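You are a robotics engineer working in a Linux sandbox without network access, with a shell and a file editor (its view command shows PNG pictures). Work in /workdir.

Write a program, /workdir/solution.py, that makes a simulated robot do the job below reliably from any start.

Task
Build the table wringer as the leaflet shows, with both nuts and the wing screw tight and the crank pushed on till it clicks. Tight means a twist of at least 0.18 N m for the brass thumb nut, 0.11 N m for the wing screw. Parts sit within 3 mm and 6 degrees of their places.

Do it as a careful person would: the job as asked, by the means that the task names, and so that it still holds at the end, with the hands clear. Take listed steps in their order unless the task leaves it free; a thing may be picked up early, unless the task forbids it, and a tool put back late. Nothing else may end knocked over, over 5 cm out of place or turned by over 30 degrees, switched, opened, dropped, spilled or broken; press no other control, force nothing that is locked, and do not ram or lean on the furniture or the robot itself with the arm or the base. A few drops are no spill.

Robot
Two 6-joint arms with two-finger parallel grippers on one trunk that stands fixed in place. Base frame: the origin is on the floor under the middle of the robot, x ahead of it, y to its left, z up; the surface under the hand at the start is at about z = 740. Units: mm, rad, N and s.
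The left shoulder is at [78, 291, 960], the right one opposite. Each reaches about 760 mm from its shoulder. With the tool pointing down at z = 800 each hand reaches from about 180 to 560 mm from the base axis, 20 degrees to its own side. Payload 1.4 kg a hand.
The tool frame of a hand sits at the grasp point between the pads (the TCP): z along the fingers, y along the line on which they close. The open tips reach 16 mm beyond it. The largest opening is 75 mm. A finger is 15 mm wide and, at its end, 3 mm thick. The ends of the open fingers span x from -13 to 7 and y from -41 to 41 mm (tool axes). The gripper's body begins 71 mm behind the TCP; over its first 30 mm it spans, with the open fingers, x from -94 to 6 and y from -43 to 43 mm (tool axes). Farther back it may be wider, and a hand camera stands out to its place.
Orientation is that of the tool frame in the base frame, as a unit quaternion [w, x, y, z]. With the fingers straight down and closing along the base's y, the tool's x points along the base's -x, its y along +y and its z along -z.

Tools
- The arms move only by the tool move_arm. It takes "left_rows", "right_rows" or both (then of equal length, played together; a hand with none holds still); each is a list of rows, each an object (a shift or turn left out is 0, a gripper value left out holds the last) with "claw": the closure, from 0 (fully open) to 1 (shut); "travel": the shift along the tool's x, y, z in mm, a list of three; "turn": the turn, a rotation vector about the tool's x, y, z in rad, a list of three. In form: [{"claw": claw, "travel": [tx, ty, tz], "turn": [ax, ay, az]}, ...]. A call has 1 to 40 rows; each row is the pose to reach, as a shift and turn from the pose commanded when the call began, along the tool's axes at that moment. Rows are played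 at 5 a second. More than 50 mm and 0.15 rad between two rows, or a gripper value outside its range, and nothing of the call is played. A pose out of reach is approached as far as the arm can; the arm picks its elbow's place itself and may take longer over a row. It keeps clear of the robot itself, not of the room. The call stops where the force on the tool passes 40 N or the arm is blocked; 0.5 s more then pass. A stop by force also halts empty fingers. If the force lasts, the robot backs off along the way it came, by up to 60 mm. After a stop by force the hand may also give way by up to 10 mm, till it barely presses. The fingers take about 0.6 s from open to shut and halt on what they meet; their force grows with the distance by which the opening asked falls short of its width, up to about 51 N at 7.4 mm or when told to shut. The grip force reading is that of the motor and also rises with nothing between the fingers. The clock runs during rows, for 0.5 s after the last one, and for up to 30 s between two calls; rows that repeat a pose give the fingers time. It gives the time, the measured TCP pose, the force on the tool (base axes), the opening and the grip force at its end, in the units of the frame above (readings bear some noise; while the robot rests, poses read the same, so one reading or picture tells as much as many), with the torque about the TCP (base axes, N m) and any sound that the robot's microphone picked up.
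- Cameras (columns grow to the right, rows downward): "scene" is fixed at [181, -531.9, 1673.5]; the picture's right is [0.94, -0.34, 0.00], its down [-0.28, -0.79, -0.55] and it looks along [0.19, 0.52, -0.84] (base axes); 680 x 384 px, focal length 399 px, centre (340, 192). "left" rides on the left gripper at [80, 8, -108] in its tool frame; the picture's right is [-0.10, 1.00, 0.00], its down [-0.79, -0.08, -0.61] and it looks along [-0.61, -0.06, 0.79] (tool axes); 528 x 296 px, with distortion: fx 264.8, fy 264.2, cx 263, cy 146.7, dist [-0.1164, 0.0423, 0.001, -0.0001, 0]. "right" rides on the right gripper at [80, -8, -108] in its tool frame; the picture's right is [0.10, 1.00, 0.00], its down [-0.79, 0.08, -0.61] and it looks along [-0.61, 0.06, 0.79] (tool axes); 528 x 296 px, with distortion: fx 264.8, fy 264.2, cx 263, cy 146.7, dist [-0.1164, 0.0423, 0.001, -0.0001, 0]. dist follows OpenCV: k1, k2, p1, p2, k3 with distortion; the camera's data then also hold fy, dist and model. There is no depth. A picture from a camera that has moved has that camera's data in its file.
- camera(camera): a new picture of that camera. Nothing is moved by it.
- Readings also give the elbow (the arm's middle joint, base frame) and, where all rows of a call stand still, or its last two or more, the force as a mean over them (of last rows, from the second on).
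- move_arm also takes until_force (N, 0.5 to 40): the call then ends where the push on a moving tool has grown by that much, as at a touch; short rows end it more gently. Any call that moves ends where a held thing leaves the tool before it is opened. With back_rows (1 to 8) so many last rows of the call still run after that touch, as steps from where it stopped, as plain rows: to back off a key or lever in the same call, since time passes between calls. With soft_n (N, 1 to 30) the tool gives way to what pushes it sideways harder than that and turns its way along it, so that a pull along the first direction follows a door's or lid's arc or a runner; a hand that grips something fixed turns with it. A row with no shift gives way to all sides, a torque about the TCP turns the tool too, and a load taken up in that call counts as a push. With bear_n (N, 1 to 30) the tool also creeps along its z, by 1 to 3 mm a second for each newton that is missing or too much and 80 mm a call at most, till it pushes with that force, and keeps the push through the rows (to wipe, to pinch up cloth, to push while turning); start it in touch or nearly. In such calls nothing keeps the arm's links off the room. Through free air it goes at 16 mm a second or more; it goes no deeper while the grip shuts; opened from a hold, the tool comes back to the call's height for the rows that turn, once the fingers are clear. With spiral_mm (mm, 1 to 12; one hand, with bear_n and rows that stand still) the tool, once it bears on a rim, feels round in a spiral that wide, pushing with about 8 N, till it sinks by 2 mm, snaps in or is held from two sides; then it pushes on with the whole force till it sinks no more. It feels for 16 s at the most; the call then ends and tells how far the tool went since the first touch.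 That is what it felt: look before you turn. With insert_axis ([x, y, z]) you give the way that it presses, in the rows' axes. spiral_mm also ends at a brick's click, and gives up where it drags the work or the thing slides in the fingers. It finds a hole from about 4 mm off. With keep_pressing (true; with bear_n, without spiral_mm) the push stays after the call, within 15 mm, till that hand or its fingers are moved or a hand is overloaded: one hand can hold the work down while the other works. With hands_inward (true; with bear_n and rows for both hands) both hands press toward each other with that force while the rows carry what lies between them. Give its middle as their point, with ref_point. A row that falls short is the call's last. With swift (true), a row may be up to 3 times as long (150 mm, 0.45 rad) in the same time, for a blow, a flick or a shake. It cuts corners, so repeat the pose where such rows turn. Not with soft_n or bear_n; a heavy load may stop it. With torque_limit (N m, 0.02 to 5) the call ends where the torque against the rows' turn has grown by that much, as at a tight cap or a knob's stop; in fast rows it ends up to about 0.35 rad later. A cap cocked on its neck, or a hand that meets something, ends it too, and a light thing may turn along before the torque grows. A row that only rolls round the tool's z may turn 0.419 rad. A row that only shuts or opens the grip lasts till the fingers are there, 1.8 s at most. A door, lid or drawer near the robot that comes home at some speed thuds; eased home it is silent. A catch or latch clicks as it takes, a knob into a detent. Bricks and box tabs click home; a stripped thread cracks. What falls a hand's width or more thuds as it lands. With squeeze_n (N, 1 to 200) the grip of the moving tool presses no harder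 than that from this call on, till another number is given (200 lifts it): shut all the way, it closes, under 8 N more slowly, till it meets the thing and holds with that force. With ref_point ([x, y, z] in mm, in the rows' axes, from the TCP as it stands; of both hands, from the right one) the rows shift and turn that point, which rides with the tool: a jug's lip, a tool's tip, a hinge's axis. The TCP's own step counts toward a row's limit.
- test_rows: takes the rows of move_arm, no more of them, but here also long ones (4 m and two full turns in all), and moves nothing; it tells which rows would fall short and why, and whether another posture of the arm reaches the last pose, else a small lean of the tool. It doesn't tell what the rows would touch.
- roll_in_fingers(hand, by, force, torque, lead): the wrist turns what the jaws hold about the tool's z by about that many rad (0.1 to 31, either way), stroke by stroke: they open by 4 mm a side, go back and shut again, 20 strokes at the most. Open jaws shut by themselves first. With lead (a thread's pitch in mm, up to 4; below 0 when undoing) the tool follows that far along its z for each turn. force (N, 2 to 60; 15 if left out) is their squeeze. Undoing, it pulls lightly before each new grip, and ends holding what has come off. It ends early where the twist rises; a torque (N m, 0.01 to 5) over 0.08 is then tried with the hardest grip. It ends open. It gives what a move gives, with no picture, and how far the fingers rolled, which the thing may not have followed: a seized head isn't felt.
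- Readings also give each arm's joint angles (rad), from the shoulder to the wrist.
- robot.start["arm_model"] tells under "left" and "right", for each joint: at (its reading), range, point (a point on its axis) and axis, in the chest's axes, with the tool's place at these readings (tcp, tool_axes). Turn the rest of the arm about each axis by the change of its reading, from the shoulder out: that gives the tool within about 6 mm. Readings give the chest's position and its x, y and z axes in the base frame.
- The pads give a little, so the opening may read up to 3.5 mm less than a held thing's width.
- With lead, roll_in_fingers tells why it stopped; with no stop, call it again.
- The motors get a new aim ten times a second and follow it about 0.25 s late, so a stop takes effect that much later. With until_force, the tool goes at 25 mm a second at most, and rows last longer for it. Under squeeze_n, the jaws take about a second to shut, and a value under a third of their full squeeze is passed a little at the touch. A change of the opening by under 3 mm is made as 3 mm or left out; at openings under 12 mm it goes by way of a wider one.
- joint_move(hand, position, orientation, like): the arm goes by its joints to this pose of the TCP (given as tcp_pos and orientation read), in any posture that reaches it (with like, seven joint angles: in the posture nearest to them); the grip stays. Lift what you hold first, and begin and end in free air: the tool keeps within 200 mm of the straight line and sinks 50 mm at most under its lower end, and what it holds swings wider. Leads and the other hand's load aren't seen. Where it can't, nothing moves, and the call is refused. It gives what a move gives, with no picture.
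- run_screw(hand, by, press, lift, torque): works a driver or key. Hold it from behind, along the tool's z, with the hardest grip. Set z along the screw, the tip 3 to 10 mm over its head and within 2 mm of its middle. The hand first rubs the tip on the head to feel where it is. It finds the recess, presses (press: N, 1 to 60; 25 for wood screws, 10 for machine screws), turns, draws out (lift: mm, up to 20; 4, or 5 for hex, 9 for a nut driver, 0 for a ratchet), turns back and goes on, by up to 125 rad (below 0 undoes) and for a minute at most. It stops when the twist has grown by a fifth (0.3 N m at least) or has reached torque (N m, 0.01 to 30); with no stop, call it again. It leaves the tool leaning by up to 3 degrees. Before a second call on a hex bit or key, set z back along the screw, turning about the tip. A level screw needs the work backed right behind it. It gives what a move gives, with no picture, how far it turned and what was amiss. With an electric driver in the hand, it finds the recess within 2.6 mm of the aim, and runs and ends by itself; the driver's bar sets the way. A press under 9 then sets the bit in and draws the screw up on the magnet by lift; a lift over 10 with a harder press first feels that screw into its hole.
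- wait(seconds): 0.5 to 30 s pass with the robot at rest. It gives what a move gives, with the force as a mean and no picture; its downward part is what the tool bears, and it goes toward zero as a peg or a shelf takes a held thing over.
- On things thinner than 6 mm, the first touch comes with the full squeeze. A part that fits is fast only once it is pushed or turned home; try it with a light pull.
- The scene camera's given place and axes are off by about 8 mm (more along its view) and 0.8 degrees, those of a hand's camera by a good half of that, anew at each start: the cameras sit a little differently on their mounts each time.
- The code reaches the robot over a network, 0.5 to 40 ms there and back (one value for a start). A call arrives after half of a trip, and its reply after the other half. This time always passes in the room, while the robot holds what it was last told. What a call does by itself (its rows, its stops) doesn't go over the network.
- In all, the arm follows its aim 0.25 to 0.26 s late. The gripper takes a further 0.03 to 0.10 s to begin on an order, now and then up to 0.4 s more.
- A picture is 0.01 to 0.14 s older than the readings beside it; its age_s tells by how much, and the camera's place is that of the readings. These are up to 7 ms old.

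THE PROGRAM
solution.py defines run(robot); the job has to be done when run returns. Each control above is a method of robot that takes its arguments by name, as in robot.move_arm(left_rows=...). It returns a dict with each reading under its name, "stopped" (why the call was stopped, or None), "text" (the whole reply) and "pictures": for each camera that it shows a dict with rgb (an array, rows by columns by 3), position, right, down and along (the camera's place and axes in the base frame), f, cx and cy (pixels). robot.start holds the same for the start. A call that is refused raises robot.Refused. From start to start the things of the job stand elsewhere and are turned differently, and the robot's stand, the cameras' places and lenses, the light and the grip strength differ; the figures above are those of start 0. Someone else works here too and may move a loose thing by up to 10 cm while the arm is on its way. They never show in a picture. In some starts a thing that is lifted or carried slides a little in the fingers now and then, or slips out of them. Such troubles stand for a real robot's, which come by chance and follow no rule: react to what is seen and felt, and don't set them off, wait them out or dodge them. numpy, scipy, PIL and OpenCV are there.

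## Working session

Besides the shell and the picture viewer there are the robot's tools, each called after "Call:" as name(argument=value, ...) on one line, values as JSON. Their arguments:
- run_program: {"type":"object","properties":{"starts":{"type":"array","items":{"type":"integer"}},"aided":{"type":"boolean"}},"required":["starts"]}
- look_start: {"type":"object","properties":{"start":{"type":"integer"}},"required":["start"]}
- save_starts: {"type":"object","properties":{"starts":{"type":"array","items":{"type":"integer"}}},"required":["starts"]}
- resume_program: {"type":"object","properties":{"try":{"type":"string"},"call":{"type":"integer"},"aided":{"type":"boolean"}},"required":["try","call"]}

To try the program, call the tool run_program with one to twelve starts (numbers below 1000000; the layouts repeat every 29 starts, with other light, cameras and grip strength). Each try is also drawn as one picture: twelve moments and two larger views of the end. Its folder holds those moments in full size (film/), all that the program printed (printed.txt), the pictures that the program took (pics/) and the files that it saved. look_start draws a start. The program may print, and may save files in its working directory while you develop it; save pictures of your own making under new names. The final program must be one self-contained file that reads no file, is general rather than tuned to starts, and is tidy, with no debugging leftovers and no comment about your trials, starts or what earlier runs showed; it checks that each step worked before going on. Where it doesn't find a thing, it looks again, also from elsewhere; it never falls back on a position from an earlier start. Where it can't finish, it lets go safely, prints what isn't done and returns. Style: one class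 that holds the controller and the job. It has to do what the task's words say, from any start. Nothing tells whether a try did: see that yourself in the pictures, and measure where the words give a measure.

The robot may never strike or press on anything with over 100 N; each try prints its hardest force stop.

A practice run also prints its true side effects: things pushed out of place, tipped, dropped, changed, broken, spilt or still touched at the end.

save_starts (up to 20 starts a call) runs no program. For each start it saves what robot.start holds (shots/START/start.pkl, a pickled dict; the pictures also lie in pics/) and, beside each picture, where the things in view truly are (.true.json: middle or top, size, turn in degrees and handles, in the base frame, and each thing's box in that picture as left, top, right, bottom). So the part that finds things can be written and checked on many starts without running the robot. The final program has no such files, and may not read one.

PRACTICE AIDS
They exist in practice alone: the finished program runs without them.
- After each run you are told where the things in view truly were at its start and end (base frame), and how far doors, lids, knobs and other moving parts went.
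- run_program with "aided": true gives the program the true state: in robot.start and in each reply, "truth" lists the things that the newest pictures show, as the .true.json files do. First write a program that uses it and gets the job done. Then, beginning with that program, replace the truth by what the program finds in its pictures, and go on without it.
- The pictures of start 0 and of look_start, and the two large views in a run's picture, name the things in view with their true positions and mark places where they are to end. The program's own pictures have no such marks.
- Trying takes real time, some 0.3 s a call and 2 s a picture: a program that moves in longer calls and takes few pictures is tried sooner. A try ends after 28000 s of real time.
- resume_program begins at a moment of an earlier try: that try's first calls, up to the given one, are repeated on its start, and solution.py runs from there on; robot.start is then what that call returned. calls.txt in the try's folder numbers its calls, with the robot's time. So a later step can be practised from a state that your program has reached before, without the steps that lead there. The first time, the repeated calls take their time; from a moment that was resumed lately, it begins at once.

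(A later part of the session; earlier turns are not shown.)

```bash
cd /workdir; cat src/n_job.py
```

```text
    # -- putting parts in -----------------------------------------------------------------------

    def bring(self, thing, goal):
        """Picks a thing up with a grip that suits its goal, if need be by way of other places."""
        for _ in range(8):
            cost = self.pick_cost(thing)
            hold = self.rough_hold(thing) if cost > POOR else None
            if hold:
                self.tug(thing, hold)
                continue
            if np.isinf(cost):
                thing.lost = not thing.seat
                raise Setback(f"the {thing.kind} is out of reach")
            leg = self.plan(thing, goal)[0]
            self.pick(thing, leg)
            if leg.end is goal:
                return leg
            self.set_down(thing, leg.end, leg.end.poses[leg.last])
        raise Setback(f"the {thing.kind} does not get nearer to its place")

    def seat_tool(self, leg, mm):
        """The tool's pose that holds a leg's part at a distance from its seat."""
        return (self.frame.pose @ shift(mm * leg.spot.axis + leg.aside) @ leg.spot.pose @ leg.turn
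                @ inv(leg.thing.held))

    def offset(self, leg):
        """The way from the seat to the held part, in the frame's axes."""
        return (inv(self.frame.pose) @ self.tool(leg.hand) @ leg.thing.held - leg.spot.pose)[:3, 3]

    def level(self, leg):
        return self.offset(leg) @ leg.spot.axis

    def advance(self, leg, way, steer=False, step=4, **options):
        """Shifts a part along the frame's axes; the order keeps its lead on the lagging arm.

        Steering also makes up for what the part is off the line into its seat."""
        hand, tool, held = leg.hand, self.tool(leg.hand), leg.thing.held
        motion = shift(self.frame.pose[:3, :3] @ way)
        if steer:
            part, goal = tool @ held, self.seat_tool(leg, self.level(leg)) @ held
            turn = spin("z", 0.6 * yaw_of(goal @ inv(part)) * (leg.thing.model.radius > 70))
            motion = motion @ shift(0.8 * (goal - part)[:3, 3]) @ about(part[:3, 3], turn)
        here, there = self.aim(hand, np.array([tool, motion @ tool]))
        order = there @ inv(here) @ self.order[hand]
        return self.play(hand, self.line(self.order[hand], [order], step), hold=1, **options)

    def creep(self, leg, axis, mm, steer_above=np.inf, free_above=np.inf):
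        """Leads a part down an axis in small steps, to a level; tells whether it got there."""
        levels, step = [self.offset(leg) @ axis], 2.5 if axis[2] else 4.5
        while levels[-1] > mm + 1:
            self.advance(leg, -min(step, levels[-1] - mm + step - 2) * axis, levels[-1] > steer_above)
            levels.append(self.offset(leg) @ axis)
            push = self.reply[leg.hand + "_force"] @ self.frame.pose[:3, :3] @ axis
            patience = 6 if levels[-1] > free_above else 3
            stuck = len(levels) >= patience and levels[-patience] - levels[-1] < 1.5
            if levels[-1] > mm + 1 and (push > 16 or stuck):
                return False
        return True

    def feel(self, leg, mm):
        """Feels round with a part that has caught; tells whether it then sank in below a level."""
        hand = leg.hand
        self.relax(hand)
        way = -leg.spot.axis @ self.frame.pose[:3, :3].T @ self.tool(hand)[:3, :3]
        self.play(hand, [self.order[hand]], hold=0, bear_n=7, spiral_mm=5, insert_axis=way.tolist())
        self.order[hand] = self.reading(hand)
        self.shake(hand, 0.4 * DEG)
        return self.level(leg) < mm and norm(np.cross(self.offset(leg), leg.spot.axis)) < 8

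    def centre(self, leg):
        """Finds the middle of a roller's play between the cheeks by feel; its ends are out of sight."""
        along, ends = np.array([1.0, 0, 0]), []
        self.advance(leg, (leg.spot.touches[0] - 15 - self.level(leg)) * leg.spot.axis)
        for side, mm in ((1, 7), (-1, 19)):
            self.advance(leg, side * mm * along)
            self.creep(leg, -side * along, -18)
            ends.append(self.offset(leg)[0])
        tool, thing = self.tool(leg.hand), leg.thing
        if ends[0] - ends[1] < 22:
            thing.held = thing.gripped = (inv(tool) @ shift(-np.mean(ends) * self.frame.pose[:3, 0])
                                          @ tool @ thing.held)
        self.advance(leg, 12 * along)

    def line_up(self, leg):
        """Looks at the part and the frame together."""
        pic = self.look(leg.hand)
        if not self.anchor(pic) and self.misplaced(pic):
            self.jolted.add(leg.hand)
            raise Setback("the frame is not where it was")
        fit = self.check_load(leg.hand, pic)
        if fit.share < 0.4 and fit.count > 40 and self.level(leg) > leg.spot.touches[0]:
            raise Setback(f"the {leg.thing.kind} can't be made out in the fingers")
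        slid = untwist(leg.thing.held @ leg.thing.grip)
        if norm(slid[:3]) + 40 * norm(slid[3:]) > 6 and not self.feasible(
                leg.hand, np.array([self.seat_tool(leg, mm) for mm in (self.level(leg), leg.drop)]), 0.02):
            raise Setback(f"the {leg.thing.kind} has slid in the fingers")

    def lead_in(self, leg):
        """Leads a part past each point at which it may catch; tells whether it got to its seat."""
        spot, end, seen = leg.spot, leg.drop or leg.spot.rest - 1, np.inf
        touches = [touch for touch in spot.touches if touch > end]
        deep = spot.rest + np.clip(min(spot.touches) - spot.rest - 5.5, 2, 4.5)
        deep = max(min(spot.touches) - 12, leg.drop + 4) if leg.drop else deep
        for touch in touches + [end]:
            last, mm = touch == end, max(touch - 6, end)
            if last:
                leg.aside = spot.bias
            way = self.level(leg) - touch - (5 if last else 9)
            count = int(np.ceil((way - 2) / 20))
            clear = all(self.advance(leg, -way / count * spot.axis, True, 6, until_force=22)
                        for _ in range(count))
            if clear and touch < seen - 40 and not last:
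                seen = touch
                self.line_up(leg)
            limits = (-np.inf, np.inf) if last else (touch + 1, touch + 2)
            if not (clear and self.creep(leg, spot.axis, mm, *limits)):
                if self.level(leg) < deep:
                    break
                if not self.feel(leg, max(mm - 3, deep)):
                    return False
            if "roller" in spot.kind and touch == touches[0]:
                self.centre(leg)
        if self.level(leg) < leg.drop - 5 and leg.drop:
            self.advance(leg, (leg.drop - self.level(leg)) * spot.axis, True)
        return True

    def insert(self, thing, leg, spot):
        """Brings a part into its seat, trying a little aside where it catches, and lets go of it."""
        leg.thing, leg.spot, leg.aside = thing, spot, np.zeros(3)
        leg.turn = inv(leg.end.pose) @ leg.end.ends[leg.last]
        leg.drop = norm((leg.end.poses - leg.end.ends)[leg.last][:3, 3])
        hovers = np.array([self.seat_tool(leg, spot.free + more) for more in (24, 12, 0)])
        self.travel(leg.hand, next((T for T in hovers if self.feasible(leg.hand, T[None], 0.06)), hovers[-1]))
        self.settle(leg.hand)
        try:
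            self.line_up(leg)
            self.advance(leg, np.zeros(3), True)
            sight = (self.tool(leg.hand) @ self.mount[leg.hand])[:3, 2] @ self.frame.pose[:3, :3]
            sight = (2.5, 0, 0) if "roller" in spot.kind else unit(sight * (1 - spot.axis))
            for _ in ASIDES:
                leg.aside = np.multiply(ASIDES[thing.snags % len(ASIDES)], sight)
                thing.snags += 1
                if self.lead_in(leg):
                    if spot.kind == "crank":
                        self.relax(leg.hand)
                    pose = self.frame.pose @ shift(spot.rest * spot.axis + leg.aside) @ spot.pose @ (
                        np.eye(4) if spot.kind == "crank" else leg.turn)
                    self.let_go(leg.hand, pose, leg.end.slack)
                    return self.attach(thing, spot, pose)
                if leg.hand in self.jolted:
                    break
                self.advance(leg, (spot.touches[0] + 14 - self.level(leg)) * spot.axis, step=6)
                self.settle(leg.hand)
                self.advance(leg, (spot.touches[0] + 12 - self.level(leg)) * spot.axis, True)
            raise Setback(f"the {thing.kind} does not go in")
        except Setback:
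            if thing.hand:
                self.mishaps[leg.hand].append(self.seat_tool(leg, leg.drop))
                self.advance(leg, (spot.free - self.level(leg)) * spot.axis, step=8)
            raise

    def gauge(self, pic, thing, heights):
        """Measures the way from a part's seat to the part, trying some heights.

        Gives that way, or None, and whether the part would have had to show in its seat."""
        anchored = self.anchor(pic)
        back, others = inv(self.eye(pic)), self.occluders(pic, thing)
        axis = self.frame.pose[:3, :3] @ thing.seat.axis
        turns = WOBBLES.get(thing.kind, np.eye(4)[None])
        *sideways, lengthwise, k = grid((-1.5, 0, 1.5), (-1.5, 0, 1.5), np.arange(-4, 4.1), range(len(turns)))
        motions = shift(*np.roll([*sideways, lengthwise], int(thing.seat.axis[0]), 0)) @ turns[k]
        spread = np.diag([1.0] * 3 + [(1 / thing.model.radius) ** 2] * 3) + thing.model.slack
        fits = []
        for height in heights:
            T = back @ shift((height - self.height(thing)) * axis) @ thing.pose
            fits.append(seek(pic, thing.model, T, motions, spread, others))
            if fits[-1].share > 0.8 and fits[-1].count > 35:
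                break
        merits = [(fit.share - 0.1 * (k > 0)) * (fit.count >= 12) for k, fit in enumerate(fits)]
        if max(merits) <= 0.6:
            return None, anchored and fits[0].count > 30
        pose = inv(back) @ fits[np.argmax(merits)].T
        offset = (inv(self.frame.pose) @ pose - thing.seat.pose)[:3, 3]
        thing.pose = (shift((offset @ thing.seat.axis - self.height(thing)) * axis) @ thing.pose
                      @ spin("z", yaw_of(inv(thing.pose) @ pose) * (thing.kind == "screw")))
        return offset, True

    def inspect(self, thing, hand):
        """Tells whether a part sits in its place; a doubt is settled by views from elsewhere."""
        spot, faults, blanks = thing.seat, 0, 0
        heights = np.r_[spot.rest, np.arange(spot.rest + 8, spot.touches[0] + 4, 8)]
        points = apply(thing.pose, thing.model.points)
        for view in range(7):
            offset, exposed = self.gauge(self.look_at(points) if view else self.look(hand), thing, heights)
            if offset is None:
                blanks += exposed
            elif offset @ spot.axis < spot.rest + 6 and norm(offset[:2]) < LOOSE.get(thing.kind, np.inf):
                return True
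            else:
                faults += 1
            if faults == 2 or blanks == 4:
                break
        thing.lost = not faults
        return False

    def turning(self, thing, spot):
        """The hand, the grip and the range of angles with which a nut or screw is best turned."""
        thread, choices = THREADS[thing.kind], []
        angles = np.arange(144) * 5 * DEG
        for hand, tilt in product(HANDS, (0, 10, 20, 30)):
            grip = grips([(0, 0, thread.height)], (0,), (tilt,), 0, (thread.depth,)).poses[0]
            tools = self.frame.pose @ spot.pose @ spin("z", angles[:72]) @ grip
            good = self.reach(hand, np.stack([tools, shift(0, 0, spot.rest) @ tools])).min(0) > 0.07
            if good.any():
                good[good] = self.clearance(hand, tools[good], thread.opening, [thing], alone=True) > 4
                runs = np.flatnonzero(np.r_[True, ~np.tile(good, 2), True]) - 1
                k = np.diff(runs).argmax()
                low, high = angles[runs[k] + 1], angles[runs[k + 1] - 1]
                arc = min(high - low, np.pi)
                arc -= (arc + 1e-6) % thread.sector - 1e-6
                choices.append(Record(hand=hand, grip=grip, arc=arc, low=(low + high - arc) / 2,
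                                      merit=arc / DEG - tilt))
        best = max(choices, key=lambda choice: choice.merit, default=None)
        return best if best and best.arc > 85 * DEG else None

    def tighten(self, thing, spot):
        """Turns a nut or screw down, stroke by stroke, till it resists with the twist asked for."""
        thread, way = THREADS[thing.kind], self.turning(thing, spot)
        if way is None:
            raise Setback(f"no hand can turn the {thing.kind}")
        hand, middle, high = way.hand, way.low + way.arc / 2, way.low + way.arc + 0.05

        def tools(angles):
            at = shift(thing.pose[:3, 3]) @ spin("z", yaw_of(self.frame.pose) + angles)
            return at @ way.grip

        def arc(a, b, step):
            return self.aim(hand, tools(np.linspace(a, b, int(abs(b - a) / step) + 2)[1:]))

        self.travel(hand, self.raised(hand, tools(middle), 35), thread.opening)
        self.settle(hand)
        self.gauge(self.look(hand), thing, [self.height(thing)])
        self.approach(hand, tools(middle), 2, 1, 8)
        angle, friction, held, tight = middle, [], True, False
        for stroke in range(int((self.height(thing) + 6) / PITCH * 2 * np.pi / way.arc)):
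            if stroke % 5 == 4:
                self.gauge(self.look(hand), thing, [self.height(thing)])
            start = high - (high - yaw_of(inv(self.frame.pose) @ thing.pose)) % thread.sector
            self.play(hand, arc(angle, start, 0.26), hold=1, swift=True)
            self.set_fingers(hand, 0, squeeze_n=30)
            angle, held = start, self.width(hand) > thread.least
            if held:
                step = 0.13 if self.height(thing) > 2 else 0.08
                free = self.play(hand, arc(start, way.low, step), hold=0, torque_limit=0.15)
                angle = way.low if free else middle + wrap(yaw_of(self.tool(hand) @ inv(tools(middle))))
                friction += [self.reply[hand + "_torque"][2]] * free
                enough, twists = np.clip(np.median(friction + [0.1]), 0.05, 0.2) + thread.twist, [0]
                while not (tight or free) and angle > way.low - 0.1:
                    angle -= 0.05
                    self.move(hand, tools(angle), hold=1)
                    twists.append(self.reply[hand + "_torque"][2])
                    tight = min(twists[-2:]) >= enough
            self.set_fingers(hand, thread.opening, squeeze_n=200)
            sunk = min(PITCH * (start - angle) / 2 / np.pi, max(self.height(thing), 0))
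            thing.pose = shift(0, 0, -sunk) @ thing.pose @ spin("z", angle - start)
            if tight or not held:
                break
        self.play(hand, arc(angle, middle, 0.11), hold=0)
        self.move(hand, self.raised(hand, tools(middle), 35), 8)
        if not held:
            thing.sits = self.inspect(thing, hand)
        if not tight:
            raise Setback(f"the {thing.kind} does not get tight")

    def pushing(self, crank, spot):
        """The best way to push on the crank's hub, as a leg; None if there is none."""
        tools, axis = self.frame.pose @ spot.pose @ PUSHES.poses, self.frame.pose[:3, 0]
        ways, best = shift(np.outer((-2, 30, -45), axis))[:, None] @ tools, (np.inf, None)
        for hand in HANDS:
            margin = self.reach(hand, ways).min(0)
            for k in np.argsort(np.where(margin > 0.04, PUSHES.costs + 2 * np.maximum(
                    1 - margin / 0.25, 0) ** 2, np.inf))[:min((margin > 0.04).sum(), 60)]:
                gap = self.clearance(hand, ways[:2, k], 0, [crank] + self.all_of("wooden roller"), alone=True)
                cost = PUSHES.costs[k] + 2 * max(1 - margin[k] / 0.25, 0) ** 2 + 3 * max(
                    1 - gap.min() / 15, 0) ** 2
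                if gap.min() > 4 and cost < best[0]:
                    best = cost, Record(hand=hand, spot=spot, aside=np.zeros(3), turn=np.eye(4), cost=cost,
                                        thing=Record(held=inv(PUSHES.poses[k]), model=crank.model))
        return best[1]

    def click_home(self, crank, spot):
        """Pushes the crank, which hangs loosely on its shaft, along the shaft till it clicks."""
        leg = self.pushing(crank, spot)
        if leg is None:
            raise Setback("no hand can push the crank home")
        self.travel(leg.hand, self.seat_tool(leg, 30), 0)
        self.settle(leg.hand)
        self.anchor(self.look(leg.hand))
        for _ in range(28):
            if (not self.advance(leg, -4 * spot.axis, True, 3) or self.clicked or self.level(leg) < -14
                    or self.reply[leg.hand + "_force"] @ self.frame.pose[:3, 0] > 33):
                break
        self.move(leg.hand, self.seat_tool(leg, 30), 8)
        crank.sits = self.inspect(crank, leg.hand)
        if not (crank.sits and self.clicked):
            raise Setback("the crank does not click home")

    def height(self, thing):
        """How far a part in the frame is known to be from its seat."""
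        return apply(inv(self.frame.pose), thing.pose[:3, 3]) @ thing.seat.axis - (
            thing.seat.pose[:3, 3] @ thing.seat.axis)

    def install(self, spot):
        """Brings one part to its seat, and sees to it that it sits there."""
        thing = next((thing for thing in self.things if thing.seat is spot), None)
        if thing is None or not (thing.sits or np.isinf(self.pick_cost(thing))):
            thing = thing or min((t for t in self.all_of(spot.kind) if not t.seat), key=self.pick_cost)
            leg, self.clicked = self.bring(thing, self.seating(spot, wary=True)), False
            self.insert(thing, leg, spot)
            thing.sits = spot.kind == "crank" or self.inspect(thing, leg.hand)
            if not thing.sits:
                raise Setback(f"the {thing.kind} does not sit in its place")
            if not spot.rest and spot.kind != "crank":
                thing.pose = shift(0, 0, -self.height(thing)) @ thing.pose
        if spot.kind in THREADS:
            self.tighten(thing, spot)
        elif spot.kind == "crank" and not self.clicked:
            self.click_home(thing, spot)

    # -- the job --------------------------------------------------------------------------------

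    def search(self, tries):
        """Looks for the things that have fallen or were moved, beginning where they were last."""
        lost = [thing.pose[:3, 3] for thing in self.things if thing.lost]
        if any(map(self.missing, GROUPS)):
            away = norm(CELLS[:, None, :2] - np.array(lost)[:, :2]).min(1) if lost else abs(CELLS[:, 1]) / 8
            self.comb(np.exp(-(away / 110) ** 2) + 0.03 * np.exp(-(away / 350) ** 2), [], tries)

    def recover(self):
        """Frees a hand that was stopped, puts back what a hand holds, and finds what is lost."""
        jolted, self.jolted = self.jolted, set()
        for hand in jolted:
            self.move(hand, self.raised(hand, self.tool(hand), 45), 8, until_force=18)
        for thing in filter(None, self.load.values()):
            self.put_back(thing)
        if jolted:
            self.refind_frame()
        self.search(12)
        for thing in self.things:
            if thing.lost and thing.seat:
                thing.lost = False
                thing.sits = self.inspect(thing, "left")
        lacking = [kind for group in GROUPS for kind in self.missing(group)]
        if lacking:
            raise Setback("not found: " + ", ".join(lacking))
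        self.tell_ends(*self.all_of("wooden roller"))

    def persist(self, action, *arguments, tries=7):
        """Does a step; after a setback it puts things in order and begins the step anew."""
        for attempt in range(1, tries + 1):
            try:
                self.recover()
                return action(*arguments)
            except Setback as setback:
                print(f"Setback: {setback}.")
                if attempt == tries:
                    raise

    def release(self, hand):
        """Puts back what a hand holds; failing that, lowers it on to whatever is under it."""
        try:
            self.put_back(self.load[hand])
        except Setback:
            if self.load[hand]:
                self.move(hand, shift(0, 0, TABLE - self.tool(hand)[2, 3]) @ self.tool(hand), 5, until_force=15)
                self.let_go(hand, self.tool(hand) @ self.load[hand].held, 10)

    def withdraw(self):
        """Sets down what the hands hold, and takes them out of the way."""
        for hand in sorted(HANDS, key=lambda hand: not self.load[hand]):
            try:
                if self.load[hand]:
                    self.release(hand)
                self.go(hand, PARKED[hand])
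            except Setback as setback:
                print(f"The {hand} hand stays where it is: {setback}.")

    def work(self):
        """Does the job, or tells what is left of it."""
        spots = [spot for step in STEPS for spot in step]
        try:
            self.learn_cameras()
            self.survey()
            self.persist(self.place_frame)
            while spots:
                self.persist(self.install, spots[0])
                spots.pop(0)
            print("The wringer is built.")
        except Exception as trouble:
            print(f"Stopped, as {trouble}. Not done: " + ", ".join(spot.kind for spot in spots) + ".")
        self.withdraw()
```

```bash
cd /workdir; cat src/m_walk.py src/g_filter.py
```

```text
    # -- bringing the frame within reach --------------------------------------------------------

    def suits(self, pose):
        """Whether the pan and the rollers, from where they lie, can be brought to a frame at a pose."""
        kept, gaps = (self.things, self.frame), self.gaps_round_frame(pose, WORK_ZONE)
        staying = [thing for thing, gap in zip(self.things, gaps) if gap > 0 and thing is not self.frame]
        self.frame = thing_at("frame", pose)
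        self.things = [self.frame] + staying
        try:
            for (spot,), thing in product((STEPS[0], STEPS[2], STEPS[3]), staying):
                if thing.kind == spot.kind and not (self.movable(thing) and self.pick_cost(thing) > POOR):
                    direct = not self.movable(thing) and self.bearable <= 2 * POOR
                    if max(leg.cost for leg in self.plan(thing, self.seating(spot), direct)) > self.bearable:
                        return False
            return True
        except Setback:
            return False
        finally:
            self.things, self.frame = kept

    def stranded(self, pose):
        """The things that the frame would screen off at a pose; None if it can't be built there."""
        kept, screened = (self.things, self.frame), []
        self.frame = thing_at("frame", pose)
        self.things = [self.frame] + [thing for thing in self.things if thing.kind in FIXTURES]
        try:
            for spot in (spot for step in STEPS for spot in step):
                part = thing_at(spot.kind, pose @ spot.pose)
                self.things.append(part)
                costs = self.rate(part, self.seating(spot)).rated
                if (costs.min() > 5.5 or (spot.kind in THREADS and not self.turning(part, spot))
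                        or (spot.kind == "crank" and not self.pushing(part, spot))):
                    return None
                if spot.kind == "board" and not any(
                        (costs + self.rate(part, place).rated).min() < 9.5 for place in self.perches(part)):
                    return None
                screened += [thing for thing in kept[0] if thing.kind == spot.kind
                             and norm((thing.pose - pose)[:2, 3]) < 330 and not self.handy(thing)]
        finally:
            self.things, self.frame = kept
        return screened if all(map(self.movable, screened)) and self.suits(pose) else None

    @staticmethod
    def movable(thing):
        """Whether a thing may be set down elsewhere; a roller might roll away."""
        return thing.kind in GRIPS and "roller" not in thing.kind

    def gaps_round_frame(self, poses, zone):
        """How far each of the things lies outside a zone of the frame at each of some poses."""
        gaps = []
        for thing in self.things:
            points = apply(thing.pose, thing.model.points)
            points = points[points[:, 2] < TABLE + 60]
            if thing is self.frame or thing.lost or not len(points):
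                gaps.append(np.full(poses.shape[:-2], FAR))
            else:
                points = points[np.unique((points[:, :2] / 15).round(), True, axis=0)[1]]
                gaps.append(outside(apply(inv(poses), points), zone).min(-1))
        return np.stack(gaps, -1)

    def least_gaps(self):
        """How near the frame may come to each thing."""
        return np.minimum(self.gaps_round_frame(self.frame.pose, FOOTPRINT) - 4, 16)

    @staticmethod
    def cheek_tools(poses, end, grips):
        """Tool poses that hold one end of the frame, for each of its poses and each grip."""
        return (poses @ spin("z", (end < 0) * np.pi))[..., None, :, :] @ grips.poses

    def walks(self, stations):
        """Series of swings that end at one of some stations, the cheapest first."""
        fixed = np.array([not self.movable(thing) for thing in self.things])
        least, crowds = self.least_gaps(), self.gaps_round_frame(stations, WORK_ZONE) <= 0
        ends, angles = grid(SIGNS, np.r_[-50:0:5, 5:51:5] * DEG)
        motions = swinging(ends[:, None], angles[:, None], np.linspace(0, 1, 5))
        moves = [k for k in range(len(ends)) if self.swing_grip(ends[k], angles[k])]
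        poses, paths = self.frame.pose[None], np.zeros((1, 0), int)
        touched, found = np.zeros((1, len(fixed)), bool), []
        while len(poses) and paths.shape[1] + 3 < min([walk.cost for walk in found] + [12]):
            node, move = grid(range(len(poses)), range(len(ends)) if paths.size else moves)
            new = poses[node] @ motions[move, -1]
            misses = apart(new, stations)
            ahead = np.float32((~touched * 1.0) @ (crowds * (1 + 50 * fixed)).T + touched.sum(1)[:, None])
            best, miss = np.argsort((misses / 100 + ahead[node]).min(1)), misses.min(1)
            cells = np.c_[new[:, :2, 3] / (8 + 12 * (miss[:, None] > 100)), yaw_of(new) / 0.08]
            best = best[np.sort(np.unique(cells[best].round(), True, axis=0)[1])][:600]
            sweeps = poses[node[best], None] @ motions[move[best]]
            hit = self.gaps_round_frame(sweeps[:, 1:], FOOTPRINT).min(1) < least
            brink = apply_planes(self.table, apply(sweeps, CHEEKS))
            good = ~hit[:, fixed].any(1) & (brink < np.maximum(brink[:, :1] + 3, -25)).all((1, 2))
            tools = [self.cheek_tools(sweeps[good, ::2], ends[move[best[good]], None], grips)
                     for grips in CHEEK_GRIPS]
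            tools = shift(0, 0, HEAVE) @ np.concatenate(tools, 2)
            good[good] = np.max([inverse(hand, tools)[1].min(1) for hand in HANDS], (0, 2)) > 0.2
            best = best[good]
            poses, paths = new[best], np.c_[paths[node[best]], move[best]]
            touched = touched[node[best]] | hit[good]
            there = np.flatnonzero(miss[best] < 40)
            for k, hit in zip(there, self.gaps_round_frame(poses[there], WORK_ZONE) <= 0):
                if not hit[fixed].any():
                    found.append(Record(
                        swings=list(zip(ends[paths[k]], angles[paths[k]])), pose=poses[k],
                        in_way=[self.things[i] for i in np.flatnonzero(touched[k] | hit)],
                        cost=paths.shape[1] + (touched[k] | hit).sum() + miss[best[k]] / 15))
        return sorted(found, key=lambda walk: walk.cost)

    def swing_grip(self, end, angle):
        """The hand, the grip and its width that suit a swing best; None if there is none."""
        poses, choices = self.frame.pose @ swinging(end, angle, np.linspace(0, 1, 5)), []
        for hand, grips in product(HANDS, CHEEK_GRIPS):
            tools = self.cheek_tools(poses, end, grips)
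            ends = self.backed(tools[[0, -1]], 60)
            margin = self.reach(hand, np.r_[shift(0, 0, HEAVE) @ tools, ends]).min(0)
            for k in np.flatnonzero(margin > 0.1):
                opening = min(grips.width + 24, OPEN)
                way = np.array([self.backed(tools[0, k], mm) for mm in (0, 20, 40, 60)])
                gap = min(self.clearance(hand, way, opening, alone=True).min(),
                          self.clearance(hand, tools[:, k], opening, [self.frame], alone=True).min())
                if gap > 4:
                    choices.append((min(margin[k], 0.35) - abs(grips.tilts[k]) / 250 + min(gap, 10) / 50,
                                    hand, inv(poses[0]) @ tools[0, k], grips.width))
        return max(choices, key=lambda choice: choice[0])[1:] if choices else None

    def heave(self, hand, poses, end, grip):
        """Carries one end of the frame along a way, making up for what the arm gives under it."""
        tools = shift(0, 0, HEAVE) @ poses @ grip

        def lag(k):
            miss = (tools[k] - self.tool(hand))[:3, 3]
            tipping = 0.6 * (HEAVE - miss[2]) * end * poses[k, :3, 0]
            return (miss - tipping) * (1, 1, 0)

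        if self.move(hand, tools[0], 6, hold=1):
            lead = lag(0)
            if self.move(hand, shift(lead) @ tools, 12):
                self.move(hand, shift(lead + np.clip(lag(-1), -12, 12)) @ tools[-1], 6)

    def swing(self, end, angle, hand, grip, width):
        """Lifts one end of the frame a little and swings it round the other."""
        opening = min(width + 24, OPEN)
        self.travel(hand, self.backed(self.frame.pose @ grip, 60), opening)
        self.settle(hand)
        if not self.anchor(self.look(hand)):
            self.refind_frame()
            return
        tool = self.frame.pose @ grip
        self.move(hand, self.backed(tool, 16), 12, hold=0)
        self.approach(hand, tool, 2.5, 1)
        self.set_fingers(hand, 0)
        held = inv(self.tool(hand)) @ self.frame.pose
        if width - 4 < self.width(hand) < width + 6:
            self.heave(hand, self.frame.pose @ swinging(end, angle, np.linspace(0, 1, 9)), end, grip)
            rise = self.tool(hand)[2, 3] - tool[2, 3]
            self.play(hand, self.line(self.order[hand], [shift(0, 0, -rise - 6) @ self.order[hand]], 4))
        self.relax(hand)
        pose = self.tool(hand) @ held
        self.frame.pose = flat(*pose[:2, 3], yaw_of(pose))
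        self.doubt(self.frame, 7, 0.06)
        self.set_fingers(hand, opening)
        self.settle(hand)
        tool = self.truly(hand, self.order[hand])
        self.move(hand, [self.backed(tool, 15), self.backed(tool, 50), self.raised(hand, tool, 90)],
                  [6, 14, 14])
        if not self.anchor(self.look(hand)):
            self.refind_frame()

    def refind_frame(self):
        """Looks at the frame from elsewhere."""
        points = apply(self.frame.pose, self.frame.model.points[::10])
        for mm in (3, 8, 14, 20, 30):
            self.loosen(self.frame, mm, mm / 200)
            if self.anchor(self.look_at(points)):
                return
        raise Setback("the frame is not where it should be")

    def parking(self, thing, walk):
        """A place where the frame will not come, and from which a thing can be fetched later."""
        sweep, pose = [], self.frame.pose
        for end, angle in walk.swings:
            sweep += list(pose @ swinging(end, angle, np.linspace(0, 1, 5)))
            pose = sweep[-1]
        zones = [(np.array(sweep + [pose]), FOOTPRINT), (pose[None], WORK_ZONE)]
        start, best = self.rate(thing, self.source(thing)), (POOR + 6, None)
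        for room, spacing in ((22, 30), (12, 15)):
            poses, gap = self.free_spots(thing, zones, room, spacing)
            xy = apply(poses, thing.model.middle)[:, :2]
            spans = np.min([abs(norm(xy - shoulder(hand)[:2]) - 330) for hand in HANDS], 0)
            wish = spans + 0.25 * norm(xy - thing.pose[:2, 3]) - 3 * np.minimum(gap, 40)
            for k in np.argsort(wish)[:30]:
                place, kept = self.resting(thing, poses[k]), self.frame.pose
                self.frame.pose = pose
                later = self.rate(thing, place).rated.min()
                self.frame.pose = kept
                cost = min((self.rate(thing, place).rated + start.rated).min(), 6) + later
                best = min(best, (cost, place), key=lambda b: b[0])
                if cost < 1.5:
                    break
            if best[0] < 5:
                break
        return best[1]

    def has_room(self, walk):
        """Whether all that is in the way of a walk can be put elsewhere."""
        kept = [thing.pose for thing in walk.in_way]
        try:
            for thing in walk.in_way:
                place = self.parking(thing, walk)
                if place is None:
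                    return False
                thing.pose = place.pose
            return True
        finally:
            for thing, pose in zip(walk.in_way, kept):
                thing.pose = pose

    def next_walk(self):
        """The best walk for the frame, which may be none at all, with the things in its way."""
        def options():
            gaps = self.gaps_round_frame(self.frame.pose, WORK_ZONE)
            near = [thing for thing, gap in zip(self.things, gaps) if gap <= 0 and self.movable(thing)]
            yield Record(swings=[], pose=self.frame.pose, in_way=near)
            stations = STATIONS[apply_planes(self.table, apply(STATIONS, CHEEKS)).max(1) < -25]
            for _ in range(6):
                walks = self.walks(stations) if len(stations) else []
                for _ in range(5):
                    if walks:
                        yield walks[0]
                        tried = walks[0].pose[None]
                        walks = [walk for walk in walks if apart(tried, walk.pose[None]) > 25]
                        stations = stations[apart(tried, stations)[0] > 50]

        for walk in options():
            screened = self.stranded(walk.pose)
            if screened is not None:
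                things = list({id(thing): thing for thing in walk.in_way + screened}.values())
                walk.in_way = sorted(filter(self.handy, things), key=lambda thing: -thing.model.radius)
                if walk.swings:
                    sweep = self.frame.pose @ swinging(*walk.swings[0], np.linspace(0.25, 1, 4))
                    hit = self.gaps_round_frame(sweep, FOOTPRINT).min(0) < self.least_gaps()
                    things = [self.things[k] for k in np.flatnonzero(hit)]
                if all(any(thing is other for other in walk.in_way) for thing in things):
                    if self.has_room(walk):
                        return walk
        self.bearable += POOR
        raise Setback("no way is found to bring the frame within reach")

    def place_frame(self):
        """Walks the frame, like a cupboard, to where both arms can work on it."""
        for _ in range(16):
            walk = self.next_walk()
            for thing in walk.in_way:
                place = self.parking(thing, walk)
                if place is None:
                    raise Setback(f"there is no room for the {thing.kind}")
                self.set_down(thing, place, place.poses[self.bring(thing, place).last])
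            if not walk.swings:
                return
            grip = self.swing_grip(*walk.swings[0])
            if grip:
                self.swing(*walk.swings[0], *grip)
        raise Setback("the frame does not come within reach")

class Wringer:
    """The controller of both arms, and the job."""

    def __init__(self, robot):
        self.robot, self.reply = robot, robot.start
        count = len(ARM_SPREAD)
        self.cov = np.diag(np.tile(ARM_SPREAD ** 2, 2))
        self.arm_slot = {"left": slice(0, count), "right": slice(count, 2 * count)}
        self.errors = {hand: ARM_USUAL.copy() for hand in HANDS}
        self.seen_at = {hand: np.zeros(6) for hand in HANDS}
        self.order = {hand: self.reading(hand) for hand in HANDS}
        self.opening = dict.fromkeys(HANDS, OPEN)
        self.load, self.mishaps = dict.fromkeys(HANDS), {hand: [] for hand in HANDS}
        self.mount, self.given, self.lens = {}, {}, {}
        self.things, self.frame, self.table, self.clicked = [], None, None, False
        self.bearable, self.jolted = POOR, set()
        self.random = np.random.default_rng(0)

    # -- what is known: the errors of the arms and the places of the things --------------------

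    def add_thing(self, kind, pose, spread=(8.0, 0.1)):
        thing = thing_at(kind, pose)
        thing.slot = len(self.cov)
        self.cov = np.pad(self.cov, (0, 3))
        self.things.append(thing)
        self.doubt(thing, *spread)
        return thing

    def doubt(self, thing, mm, rad):
        """Keeps the thing's pose as a guess that is only this good."""
        slot = slice(thing.slot, thing.slot + 3)
        self.cov[slot] = self.cov[:, slot] = 0
        self.cov[slot, slot] = np.diag([mm ** 2, mm ** 2, rad ** 2])

    def follows(self, things):
        """How the filter's state changes when these things shift and turn with the frame."""
        G = np.zeros((len(self.cov), 3))
        for thing in things:
            x, y = (thing.pose - self.frame.pose)[:2, 3]
            G[thing.slot:thing.slot + 3] = (1, 0, -y), (0, 1, x), (0, 0, 1)
        return G

    def loosen(self, thing, mm, rad):
        """Allows for a thing having moved a little; the frame takes its parts along."""
        if thing is self.frame:
            G = self.follows([t for t in self.things if t.seat or t is thing])
        else:
            G = np.eye(len(self.cov))[:, thing.slot:thing.slot + 3]
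        self.cov += G * np.square((mm, mm, rad)) @ G.T

    def attach(self, thing, spot, pose):
        """From now on a part's place is known as well as the frame's, but for its play."""
        thing.seat, thing.pose = spot, pose
        self.doubt(thing, 0, 0)
        A = np.eye(len(self.cov))
        A[:, self.frame.slot:self.frame.slot + 3] += self.follows([thing])
        self.cov = A @ self.cov @ A.T
        self.loosen(thing, 0.8, 0.8 / thing.model.radius)

    def forget_local(self, hand, q):
        """The local part of an arm's error holds only near the posture where it was seen."""
        keep = np.exp(-norm(q - self.seen_at[hand]) / 0.5)
        self.seen_at[hand] = q
        rows = np.arange(len(self.cov))[self.arm_slot[hand]][LOCAL]
        self.errors[hand][LOCAL] *= keep
        self.cov[rows] *= keep
        self.cov[:, rows] *= keep
        self.cov[rows, rows] += (1 - keep ** 2) * ARM_SPREAD[LOCAL] ** 2

    def shake(self, hand, rad):
        """Allows for the play in an arm's joints having shifted."""
        rows = np.arange(len(self.cov))[self.arm_slot[hand]][LOCAL]
        self.cov[rows, rows] += (rad * np.array([0.4, 0.4, 0.4, 1, 1, 1])) ** 2

    def eye(self, pic):
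        return true_tool(pic.hand, pic.q, self.errors[pic.hand]) @ self.mount[pic.hand]

    def expect(self, pic, thing):
        """The thing's pose in the camera's axes, and its derivative by the filter's state."""
        self.forget_local(pic.hand, pic.q)
        nudges = 1e-3 * ARM_SPREAD
        errors = self.errors[pic.hand] + np.r_[[0 * nudges], np.diag(nudges)]
        T = inv(true_tool(pic.hand, pic.q, errors) @ self.mount[pic.hand]) @ thing.pose
        H = np.zeros((6, len(self.cov)))
        H[:, self.arm_slot[pic.hand]] = untwist(inv(T[0]) @ T[1:]).T / nudges
        H[:3, thing.slot:thing.slot + 2] = thing.pose[:2, :3].T
        H[3:, thing.slot + 2] = thing.pose[2, :3]
        return T[0], H

    def occluders(self, pic, thing):
        back = inv(self.eye(pic))
        others = [(o.model, back @ o.pose) for o in self.things
                  if o is not thing and not o.hand and not o.lost]
        load = self.load[pic.hand]
        if inv(back)[0, 3] < SHELF.high[0]:
            others.append((SHELF, back))
        if load and load is not thing:
            others.append((load.model, inv(self.mount[pic.hand]) @ load.held))
        return others

    def measure(self, pic, thing, start=None, least=0.55):
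        """Fits a resting thing in a picture; a good fit goes into the filter."""
        expected, H = self.expect(pic, thing)
        sight = inv(expected)[:3, 3] - thing.model.middle
        floor = np.diag([0.12 ** 2] * 3 + [(0.08 * DEG) ** 2] * 3) + thing.model.slack
        floor[:3, :3] += np.outer(sight, sight) * 0.003 ** 2
        spread = H @ self.cov @ H.T + floor
        blur = np.sqrt(np.trace(spread[:3, :3]) + np.trace(spread[3:, 3:]) * thing.model.radius ** 2 / 3)
        reach = np.clip(1.5 * blur * pic.focal[0] / norm(sight), 3, 10 if start is None else 6)
        reaches = [r for r in (reach, 0.55 * reach) if r > 2.5] + [2.5]
        fit = fit_edges(pic, thing.model, expected, spread, self.occluders(pic, thing), start, reaches)
        miss = untwist(inv(expected) @ fit.T)
        fit.surprise = miss @ np.linalg.solve(spread, miss)
        fit.good = fit.share >= least and fit.count >= 12 and fit.surprise < 60
        if fit.good:
            damp = np.linalg.inv(2 * np.eye(6) + fit.info @ floor)
            info, pull = damp @ fit.info, damp @ (fit.info + np.linalg.inv(spread)) @ miss
            gain = self.cov @ H.T @ np.linalg.inv(np.eye(6) + info @ (spread - floor))
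            self.cov -= gain @ info @ H @ self.cov
            self.cov = (self.cov + self.cov.T) / 2
            self.correct(gain @ pull)
        return fit

    def correct(self, change):
        for hand in HANDS:
            self.errors[hand] += change[self.arm_slot[hand]]
        for thing in self.things:
            dx, dy, turn = change[thing.slot:thing.slot + 3]
            thing.pose = shift(dx, dy, 0) @ about(thing.pose[:3, 3], spin("z", turn)) @ thing.pose
```

```bash
cd /workdir; cat dev/hooks.py; cat dev/s10.py dev/s13.py; cat mk.sh mkfinal.sh; sed -n 1,110p src/f_picture.py
```

```text
# development hooks, appended to the concatenated source
import pickle as _pk, time as _t, os as _os, traceback as _tb, glob as _glob
np.set_printoptions(suppress=True,precision=1,linewidth=200)
class _Count:
    def __init__(s,r,n): s._r=r; s.n=n; s.Refused=r.Refused; s.start=r.start; s.truth=None
    def __getattr__(s,k):
        f=getattr(s._r,k)
        def g(**a):
            s.n+=1; r=f(**a); s.truth=r.get('truth') or s.truth; return r
        return g
class _P(_pk.Pickler):
    def persistent_id(s,o):
        if isinstance(o,Record):
            for k,m in SHAPES.items():
                if o is m: return k
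            for i,st in enumerate(STEPS):
                for j,m in enumerate(st):
                    if o is m: return (i,j)
class _U(_pk.Unpickler):
    def persistent_load(s,k): return SHAPES[k] if isinstance(k,str) else STEPS[k[0]][k[1]]
def LOG(*a):
    with open('log.txt','a') as f: print(*a,file=f)
def dd(T): v=untwist(T); return f'{v[:3]} {v[3:]/DEG}'
class Dev(Wringer):
    def __init__(s,robot,ck=None):
        s.npic=0; s.last=None
        if ck:
            s.__dict__.update(_U(open(ck,'rb')).load()); s.robot=_Count(robot,s.n); s.npic=0; s.__dict__.setdefault('clicked',False); s.__dict__.setdefault('bearable',POOR); s.__dict__.setdefault('mishaps',{h:[] for h in HANDS})
            for t in s.things: t.__dict__.setdefault('sits',bool(t.seat)); t.__dict__.setdefault('unsure',False); t.__dict__.setdefault('snags',0)
            s.__dict__.setdefault('jolted',set())
        else: super().__init__(_Count(robot,0))
        s.t0=_t.process_time()
    def log(s,*a): LOG(f"{s.robot.n} {s.reply['time']:.0f}s",*a)
    def ck(s,name):
        s.n=s.robot.n; d={k:v for k,v in s.__dict__.items() if k not in('robot','last')}; d['reply']={k:v for k,v in s.reply.items() if k not in('pictures',)}
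        _P(open(f'ck{s.n:04d}_{name}.pkl','wb')).dump(d); s.log('CK',name,f'cpu {_t.process_time()-s.t0:.0f} rss {__import__("resource").getrusage(0).ru_maxrss//1024}')
    def call(s,c,**a):
        r=super().call(c,**a); t=r['text'].split('head pan')[0]
        if r['stopped'] or c!='move_arm' or 'reach' in t or 'hear' in t or 'sound' in t.lower(): s.log('  >',c,'|',' '.join(l for l in t.split('\n') if not l.startswith(('left_','right_','chest','time:','left j','right j')))[:260])
        return r
    def flush(s):
        pic=s.last
        if pic is None: return
        s.last=None; im=cv2.resize((255*(pic.rgb/255.)**.8).astype('u1'),None,fx=2,fy=2,interpolation=cv2.INTER_CUBIC)
        for f in pic.fits:
            if f.count:
                for u,ok in zip(f.uv,f.edges.found): cv2.circle(im,tuple((((u+.5)*2-.5)*16).astype(int)),12,(0,255,255) if ok else (255,0,255),-1,cv2.LINE_AA,4)
        cv2.putText(im,f'{pic.n} {pic.hand}',(4,20),0,.6,(255,0,255),2); _os.makedirs('ov',exist_ok=True); cv2.imwrite(f'ov/{pic.n:04d}.jpg',im[...,::-1],[1,90])
        _P(open(f'ov/{pic.n:04d}.pkl','wb')).dump(dict(pic={**{k:v for k,v in vars(pic).items() if k not in('odds','fits','rgb')},'rgb':pic.rgb.astype('u1')},state=pic.state))
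    def snap(s): 
        import copy
        return dict(things=[copy.copy(t) for t in s.things],errors=copy.deepcopy(s.errors),cov=s.cov.astype('f4'),mount=s.mount,seen_at=dict(s.seen_at),truth=s.robot.truth)
    def look(s,h):
        s.flush(); p=super().look(h); p.fits=[]; p.n=s.robot.n; p.state=s.snap(); s.last=p; return p
    def note(s,pic,f):
        if f.count: f.uv=project(pic,apply(f.T,f.edges.points)); pic.fits.append(f)
    def measure(s,pic,th,*a,**k):
        T0=inv(s.eye(pic))@th.pose; f=super().measure(pic,th,*a,**k); s.note(pic,f)
        if s.table is not None: s.log(f'  meas {pic.n} {th.kind} share {f.share:.2f} n {f.count:.0f} sur {f.surprise:.0f} {"" if f.good else "BAD"}',dd(inv(T0)@f.T))
        return f
    def check_load(s,h,pic,*a,**k):
        th=s.load[h]; g=th.gripped; f=super().check_load(h,pic,*a,**k); s.note(pic,f); s.log(f'  load {pic.n} {th.kind} share {f.share:.2f} n {f.count:.0f} w {s.width(h)}',dd(th.held@inv(g))); return f
    def plan(s,th,goal,*a,**k):
        t=_t.process_time(); L=super().plan(th,goal,*a,**k); g=GRIPS[th.kind]
        for l in L:
            k=norm((g.poses-l.grip).reshape(-1,16)).argmin(); s.log(f'PLAN {th.kind} {l.hand} cost {l.cost:.1f} tilt {g.tilts[k]} lean {g.leans[k]} at',apply(l.grip,[0,0,9]),l.start.pose[:3,3],'->',l.end.poses[l.last][:3,3],f'cpu {_t.process_time()-t:.1f}')
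        return L
    def approach(s,h,T,*a,**k):
        n=s.robot.n; r=super().approach(h,T,*a,**k); s.log(f'  appr calls {s.robot.n-n} miss',(s.tool(h)-T)[:3,3],'F',s.reply[h+'_force']); return r
    def route(s,h,g,*a,**k):
        t=_t.process_time(); r=super().route(h,g,*a,**k); t=_t.process_time()-t
        if t>1 or r is None: s.log(f'  route cpu {t:.1f} rows',None if r is None else len(r))
        return r
    def go(s,h,g,*a,**k):
        super().go(h,g,*a,**k); m=(s.reading(h)-s.order[h])[:3,3]
        if norm(m[:2])>7 or abs(m[2])>10: s.log('  ARRIVAL',h,m)
    def tug(s,th,hold):
        h,T=hold.hand,hold.tool; p=th.pose[:3,3].copy(); s.log('TUG',th.kind,h,p,'z',(100*T[:3,2]).round(),'y',(100*T[:3,1]).round(),'reach',round(float(s.reach(h,T)),3),'tip',apply(inv(th.pose)@T,[1,0,16])); s.verb=1
        try: super().tug(th,hold)
        finally: s.verb=0
        s.log('  tugged to',th.pose[:3,3])
    def swing(s,e,a,h,g,w):
        want=s.frame.pose@swinging(e,a,1.); s.log('SWING',e,round(a/DEG),h,w,dd(g)); super().swing(e,a,h,g,w); s.log('  frame',s.frame.pose[:2,3],round(yaw_of(s.frame.pose)/DEG),'miss',dd(inv(want)@s.frame.pose)); s.ck('swing')
    def walks(s,*b):
        W=super().walks(*b); s.log('walks',len(W),*[(round(float(w.cost),1),[(int(e),round(a/DEG)) for e,a in w.swings],[t.kind for t in w.in_way],w.pose[:2,3].round(),round(yaw_of(w.pose)/DEG)) for w in W[:1]]); return W
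    def move(s,h,*a,**k):
        r=super().move(h,*a,**k)
        if getattr(s,'verb',0): s.log('    mv',dd(inv(s.order[h])@s.reading(h)),'dz',round((s.reading(h)-s.order[h])[2,3],1),'F',s.reply[h+'_force'],s.reply[h+'_torque'],s.width(h))
        return r
    def gauge(s,pic,th,hs):
        global seek
        o=seek; F=[]
        def sk(*a,**k): F.append(o(*a,**k)); return F[-1]
        seek=sk; h=super().gauge(pic,th,hs); seek=o
        f=max(F,key=lambda f:f.share*(f.count>=12)); s.note(pic,f)
        s.log(f'  GAUGE {pic.n} {th.kind}',*h,' '.join(f'{f.share:.2f}/{f.count:.0f}' for f in F[:5]),untwist(inv(s.frame.pose@th.seat.pose)@s.eye(pic)@f.T)[3:]/DEG); return h
    def advance(s,leg,*a,**k):
        r=super().advance(leg,*a,**k); s.trace=getattr(s,'trace',[])+[s.offset(leg)]; return r
    def creep(s,leg,ax,mm,*a,**k):
        s.trace=[s.offset(leg)]; r=super().creep(leg,ax,mm,*a,**k); s.log(f'  creep to {mm:.1f}',r,' '.join('%.1f,%.1f,%.1f'%tuple(o) for o in s.trace[:1]+s.trace[1:][-5:]),'F',s.reply[leg.hand+'_force']); return r
    def feel(s,leg,*a,**k): o=s.offset(leg); r=super().feel(leg,*a,**k); s.log('  FEEL',r,o,s.offset(leg),s.reply[leg.hand+'_force']); return r
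    def recover(s):
        if any(s.load.values()) or any(t.lost for t in s.things): s.log('RECOVER')
        super().recover()
    def set_fingers(s,h,o,**k):
        if k.get('squeeze_n')==200: s.log('    end of stroke tq',s.reply[h+'_torque'][2],'F',s.reply[h+'_force'],s.width(h))
        super().set_fingers(h,o,**k)
        if o==0 and not k: s.log('  shut',s.width(h),s.reply[h+'_force'])
    def install(s,sp):
        s.log('INSTALL',sp.kind,sp.pose[:3,3])
        try: super().install(sp)
        except Setback as e: s.log('SETBACK',e); raise
        s.ck(sp.kind.replace(' ','')); s.done=getattr(s,'done',0)+1
    def job(s,upto=99):
        if s.frame is None: s.learn_cameras(); s.survey(); s.ck('survey')
        if not any(t.seat for t in s.things): s.persist(s.place_frame); s.ck('placed')
        L=[sp for st in STEPS for sp in st]; n=sum(bool(t.seat) for t in s.things)
        for sp in L[n-getattr(s,'redo',0):upto]: s.persist(s.install,sp)
        s.log('DONE'); s.withdraw(); print('BUILT')
    def next_walk(s):
        t=_t.process_time()
        try: return super().next_walk()
        finally: s.log(f'next_walk cpu {_t.process_time()-t:.0f}')
    def dump(s):
        for t in s.things: s.log('   ',t.kind,apply(t.pose,t.model.middle),round(yaw_of(t.pose)/DEG),'lost' if t.lost else '')
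def run(robot):
    ck=None
    if robot.start['time']>0: ck=min(CK,key=lambda f:abs(_U(open(f,'rb')).load()['reply']['time']-robot.start['time']))
    assert ck or robot.start['time']==0
    s=Dev(robot,ck)
    try: script(s)
    except Exception: LOG(_tb.format_exc()); print('CRASH',_tb.format_exc().strip().split(chr(10))[-1]); s.ck('crash')
    s.flush()
def script(s): s.job()
def script(s):
    if s.frame is None: s.learn_cameras(); s.survey(); s.ck('survey')
    s.persist(s.place_frame); s.ck("placed")
    for t in list(s.things):
        if s.movable(t):
            for k in range(5):
                c=s.pick_cost(t)
                if c<=POOR: break
                s.log('far',t.kind,c,[norm((t.pose[:3,3]-shoulder(h))[:2]).round() for h in HANDS])
                hold=s.rough_hold(t)
                if not hold: break
                try: s.recover(); s.tug(t,hold)
                except Setback as e: s.log('SETBACK',e); s.recover()
    s.withdraw()
#!/bin/bash
# mk.sh script.py [checkpoints]
cd /workdir; cat src/[a-y]*.py > solution.py; echo >> solution.py; cat dev/hooks.py >> solution.py
S=$1; shift; echo -n "CK=[" >> solution.py; for c in "$@"; do echo -n "'$(ls /workdir/runs/$c*)'," >> solution.py; done; echo "]" >> solution.py
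cat $S >> solution.py; python3 -m py_compile solution.py && grep -n "^CK=" solution.py
#!/bin/bash
cd /workdir; cat src/[a-z]*.py > solution.py; python3 -m py_compile solution.py && wc -l solution.py
# ---------------------------------------------------------------------------------------------
# Pictures, and fitting models to their edges. T is always the model's pose in the camera's axes.

def picture(raw):
    u, _, v = np.linalg.svd(np.c_[raw["right"], raw["down"], raw["along"]])
    given = shift(raw["position"])
    given[:3, :3] = u @ v
    rgb = np.asarray(raw["rgb"], "f4")
    return Record(rgb=rgb, given=given, size=np.array(rgb.shape[1::-1]),
                  focal=np.array([raw["f"], raw.get("fy", raw["f"])]),
                  centre=np.array([raw["cx"], raw["cy"]]), lens=raw.get("dist", np.zeros(5)),
                  hidden=np.zeros(rgb.shape[:2], bool), odds=None)


def project(pic, points):
    flat_xy = points[..., :2] / np.maximum(points[..., 2:], 1e-3)
    x, y, k = flat_xy[..., 0], flat_xy[..., 1], pic.lens
    r = np.minimum(x * x + y * y, 4)
    gain = 1 + k[0] * r + k[1] * r * r
    bent = np.stack([x * gain + 2 * k[2] * x * y + k[3] * (r + 2 * x * x),
                     y * gain + 2 * k[3] * x * y + k[2] * (r + 2 * y * y)], -1)
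    return bent * pic.focal + pic.centre


def ray(pic, pixels):
    pixels = np.asarray(pixels, float)
    rays = np.concatenate([(pixels - pic.centre) / pic.focal, np.ones_like(pixels[..., :1])], -1)
    for _ in range(6):
        rays[..., :2] = np.clip(rays[..., :2] + (pixels - project(pic, rays)) / pic.focal, -3, 3)
    return rays


def sample(image, pixels):
    at = np.asarray(pixels, "f4").reshape(len(pixels), -1, 2)
    out = cv2.remap(image, at[..., 0], at[..., 1], cv2.INTER_LINEAR,
                    borderMode=cv2.BORDER_REPLICATE)
    return out.reshape(pixels.shape[:-1] + image.shape[2:])


def in_view(pic, points):
    """Which points (in the camera's axes) fall on the picture, clear of the hand."""
    pixels = project(pic, points)
    seen = (points[..., 2] > 20) & ((pixels > 3) & (pixels < pic.size - 4)).all(-1)
    column, row = pixels[seen].round().astype(int).T
    seen[seen] = ~pic.hidden[row, column]
    return seen


def hand_mask(pic, mount, width):
    """The pixels that the hand itself covers."""
    mask = np.zeros(pic.rgb.shape[:2], "u1")
    hulls = [np.array(list(product((-94, 7), (-58, 58), (-63, -90))))]
    for side in (1, -1):
        cuts = finger_cuts(width, side)
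        hulls += [np.r_[a, b] for a, b in zip(cuts, cuts[1:])]
    for hull in hulls:
        pixels = project(pic, apply(inv(mount), np.r_[hull, *((hull + h) / 2 for h in hull)]))
        cv2.fillConvexPoly(mask, cv2.convexHull(pixels.round().astype("i4")), 1)
    return cv2.dilate(mask, cv2.getStructuringElement(cv2.MORPH_ELLIPSE, (7, 7))) > 0


def visible_edges(pic, model, T, others=()):
    """The edge points that should show, and the normals of the edges in the picture."""
    eye = inv(T)[:3, 3]
    X, D = edge_points(model, eye)
    keep = in_view(pic, apply(T, X))
    X, D = X[keep], D[keep]
    sight, depth = X - eye, apply(T, X)[:, 2]
    length, across = norm(sight), np.cross(D, sight)
    aside = unit(across) * (0.45 * depth / pic.focal[0])[:, None]
    rays = np.r_[sight + aside, sight - aside, sight]
    hit, stuff, normal = cast(model, eye, rays)
    own = np.isfinite(hit)
    for other, T2 in others:
        A = inv(T2) @ T
        hit2, stuff2, _ = cast(other, apply(A, eye), rays @ A[:3, :3].T)
        nearer = hit2 < hit
        hit[nearer], own[nearer] = hit2[nearer], False
        stuff = np.where(nearer, stuff2, stuff)
    behind = (np.minimum(hit, 50).reshape(3, -1) - 1) * length
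    own, stuff, normal = own.reshape(3, -1), stuff.reshape(3, -1), normal.reshape(3, -1, 3)
    slack = 1.5 + depth / 200
    keep = ((behind[2] > -0.6) & (norm(across) > 0.25 * length) & (behind[:2].min(0) > -2 * slack)
            & (own[:2] & (behind[:2] < 3 * slack)).any(0)
            & ((stuff[0] != stuff[1]) | ((normal[0] * normal[1]).sum(1) < 0.85)
               | (abs(behind[0] - behind[1]) > 6 * slack)))
    X, D = X[keep], D[keep]
    pixels = project(pic, apply(T, X))
    tangent = project(pic, apply(T, X + 0.1 * D)) - pixels
    normals = unit(tangent[:, ::-1] * (1, -1))
    normals *= np.sign(((project(pic, apply(T, X + aside[keep])) - pixels) * normals).sum(1))[:, None]
    light = (stuff[:2, keep] == "rim") * 1 - (stuff[:2, keep] == "hole")
    sharp = (stuff[0] != stuff[1])[keep] & ((stuff[:2, keep] != "wall").all(0) | light.any(0))
    plain = 1 + 2 * sharp - 0.7 * (stuff[:2, keep] == "black").all(0)
    return Record(points=X, pixels=pixels, normals=normals, plain=plain, rise=light[0] - light[1],
                  weights=np.minimum(norm(tangent) * model.step * 10 / 3, 1))


def colour_steps(pic, edges, reach):
    """Offsets along the normals, and sizes, of the three strongest steps in colour."""
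    s = np.arange(-reach - 2, reach + 2.01, 0.5)
    line = edges.pixels[:, None] + edges.normals[:, None] * s[:, None]
    tangent = edges.normals[:, None, ::-1] * (1, -1)
    colours = sum(sample(pic.rgb, line + tangent * k) for k in (-1, 0, 1)) / 3
    change = colours[:, 3:] - colours[:, :-3]
    step = norm(change) * (change.sum(-1) * edges.rise[:, None] >= 0)
    step[:, 1:-1] = (step[:, 2:] + 2 * step[:, 1:-1] + step[:, :-2]) / 4
    before, here, after = step[:, :-2], step[:, 1:-1], step[:, 2:]
    size = np.where((here > before) & (here >= after) & (here > 7), here, 0)
    offset = s[4:-1] - 0.75 + 0.25 * (after - before) / np.maximum(2 * here - before - after, 1e-6)
```

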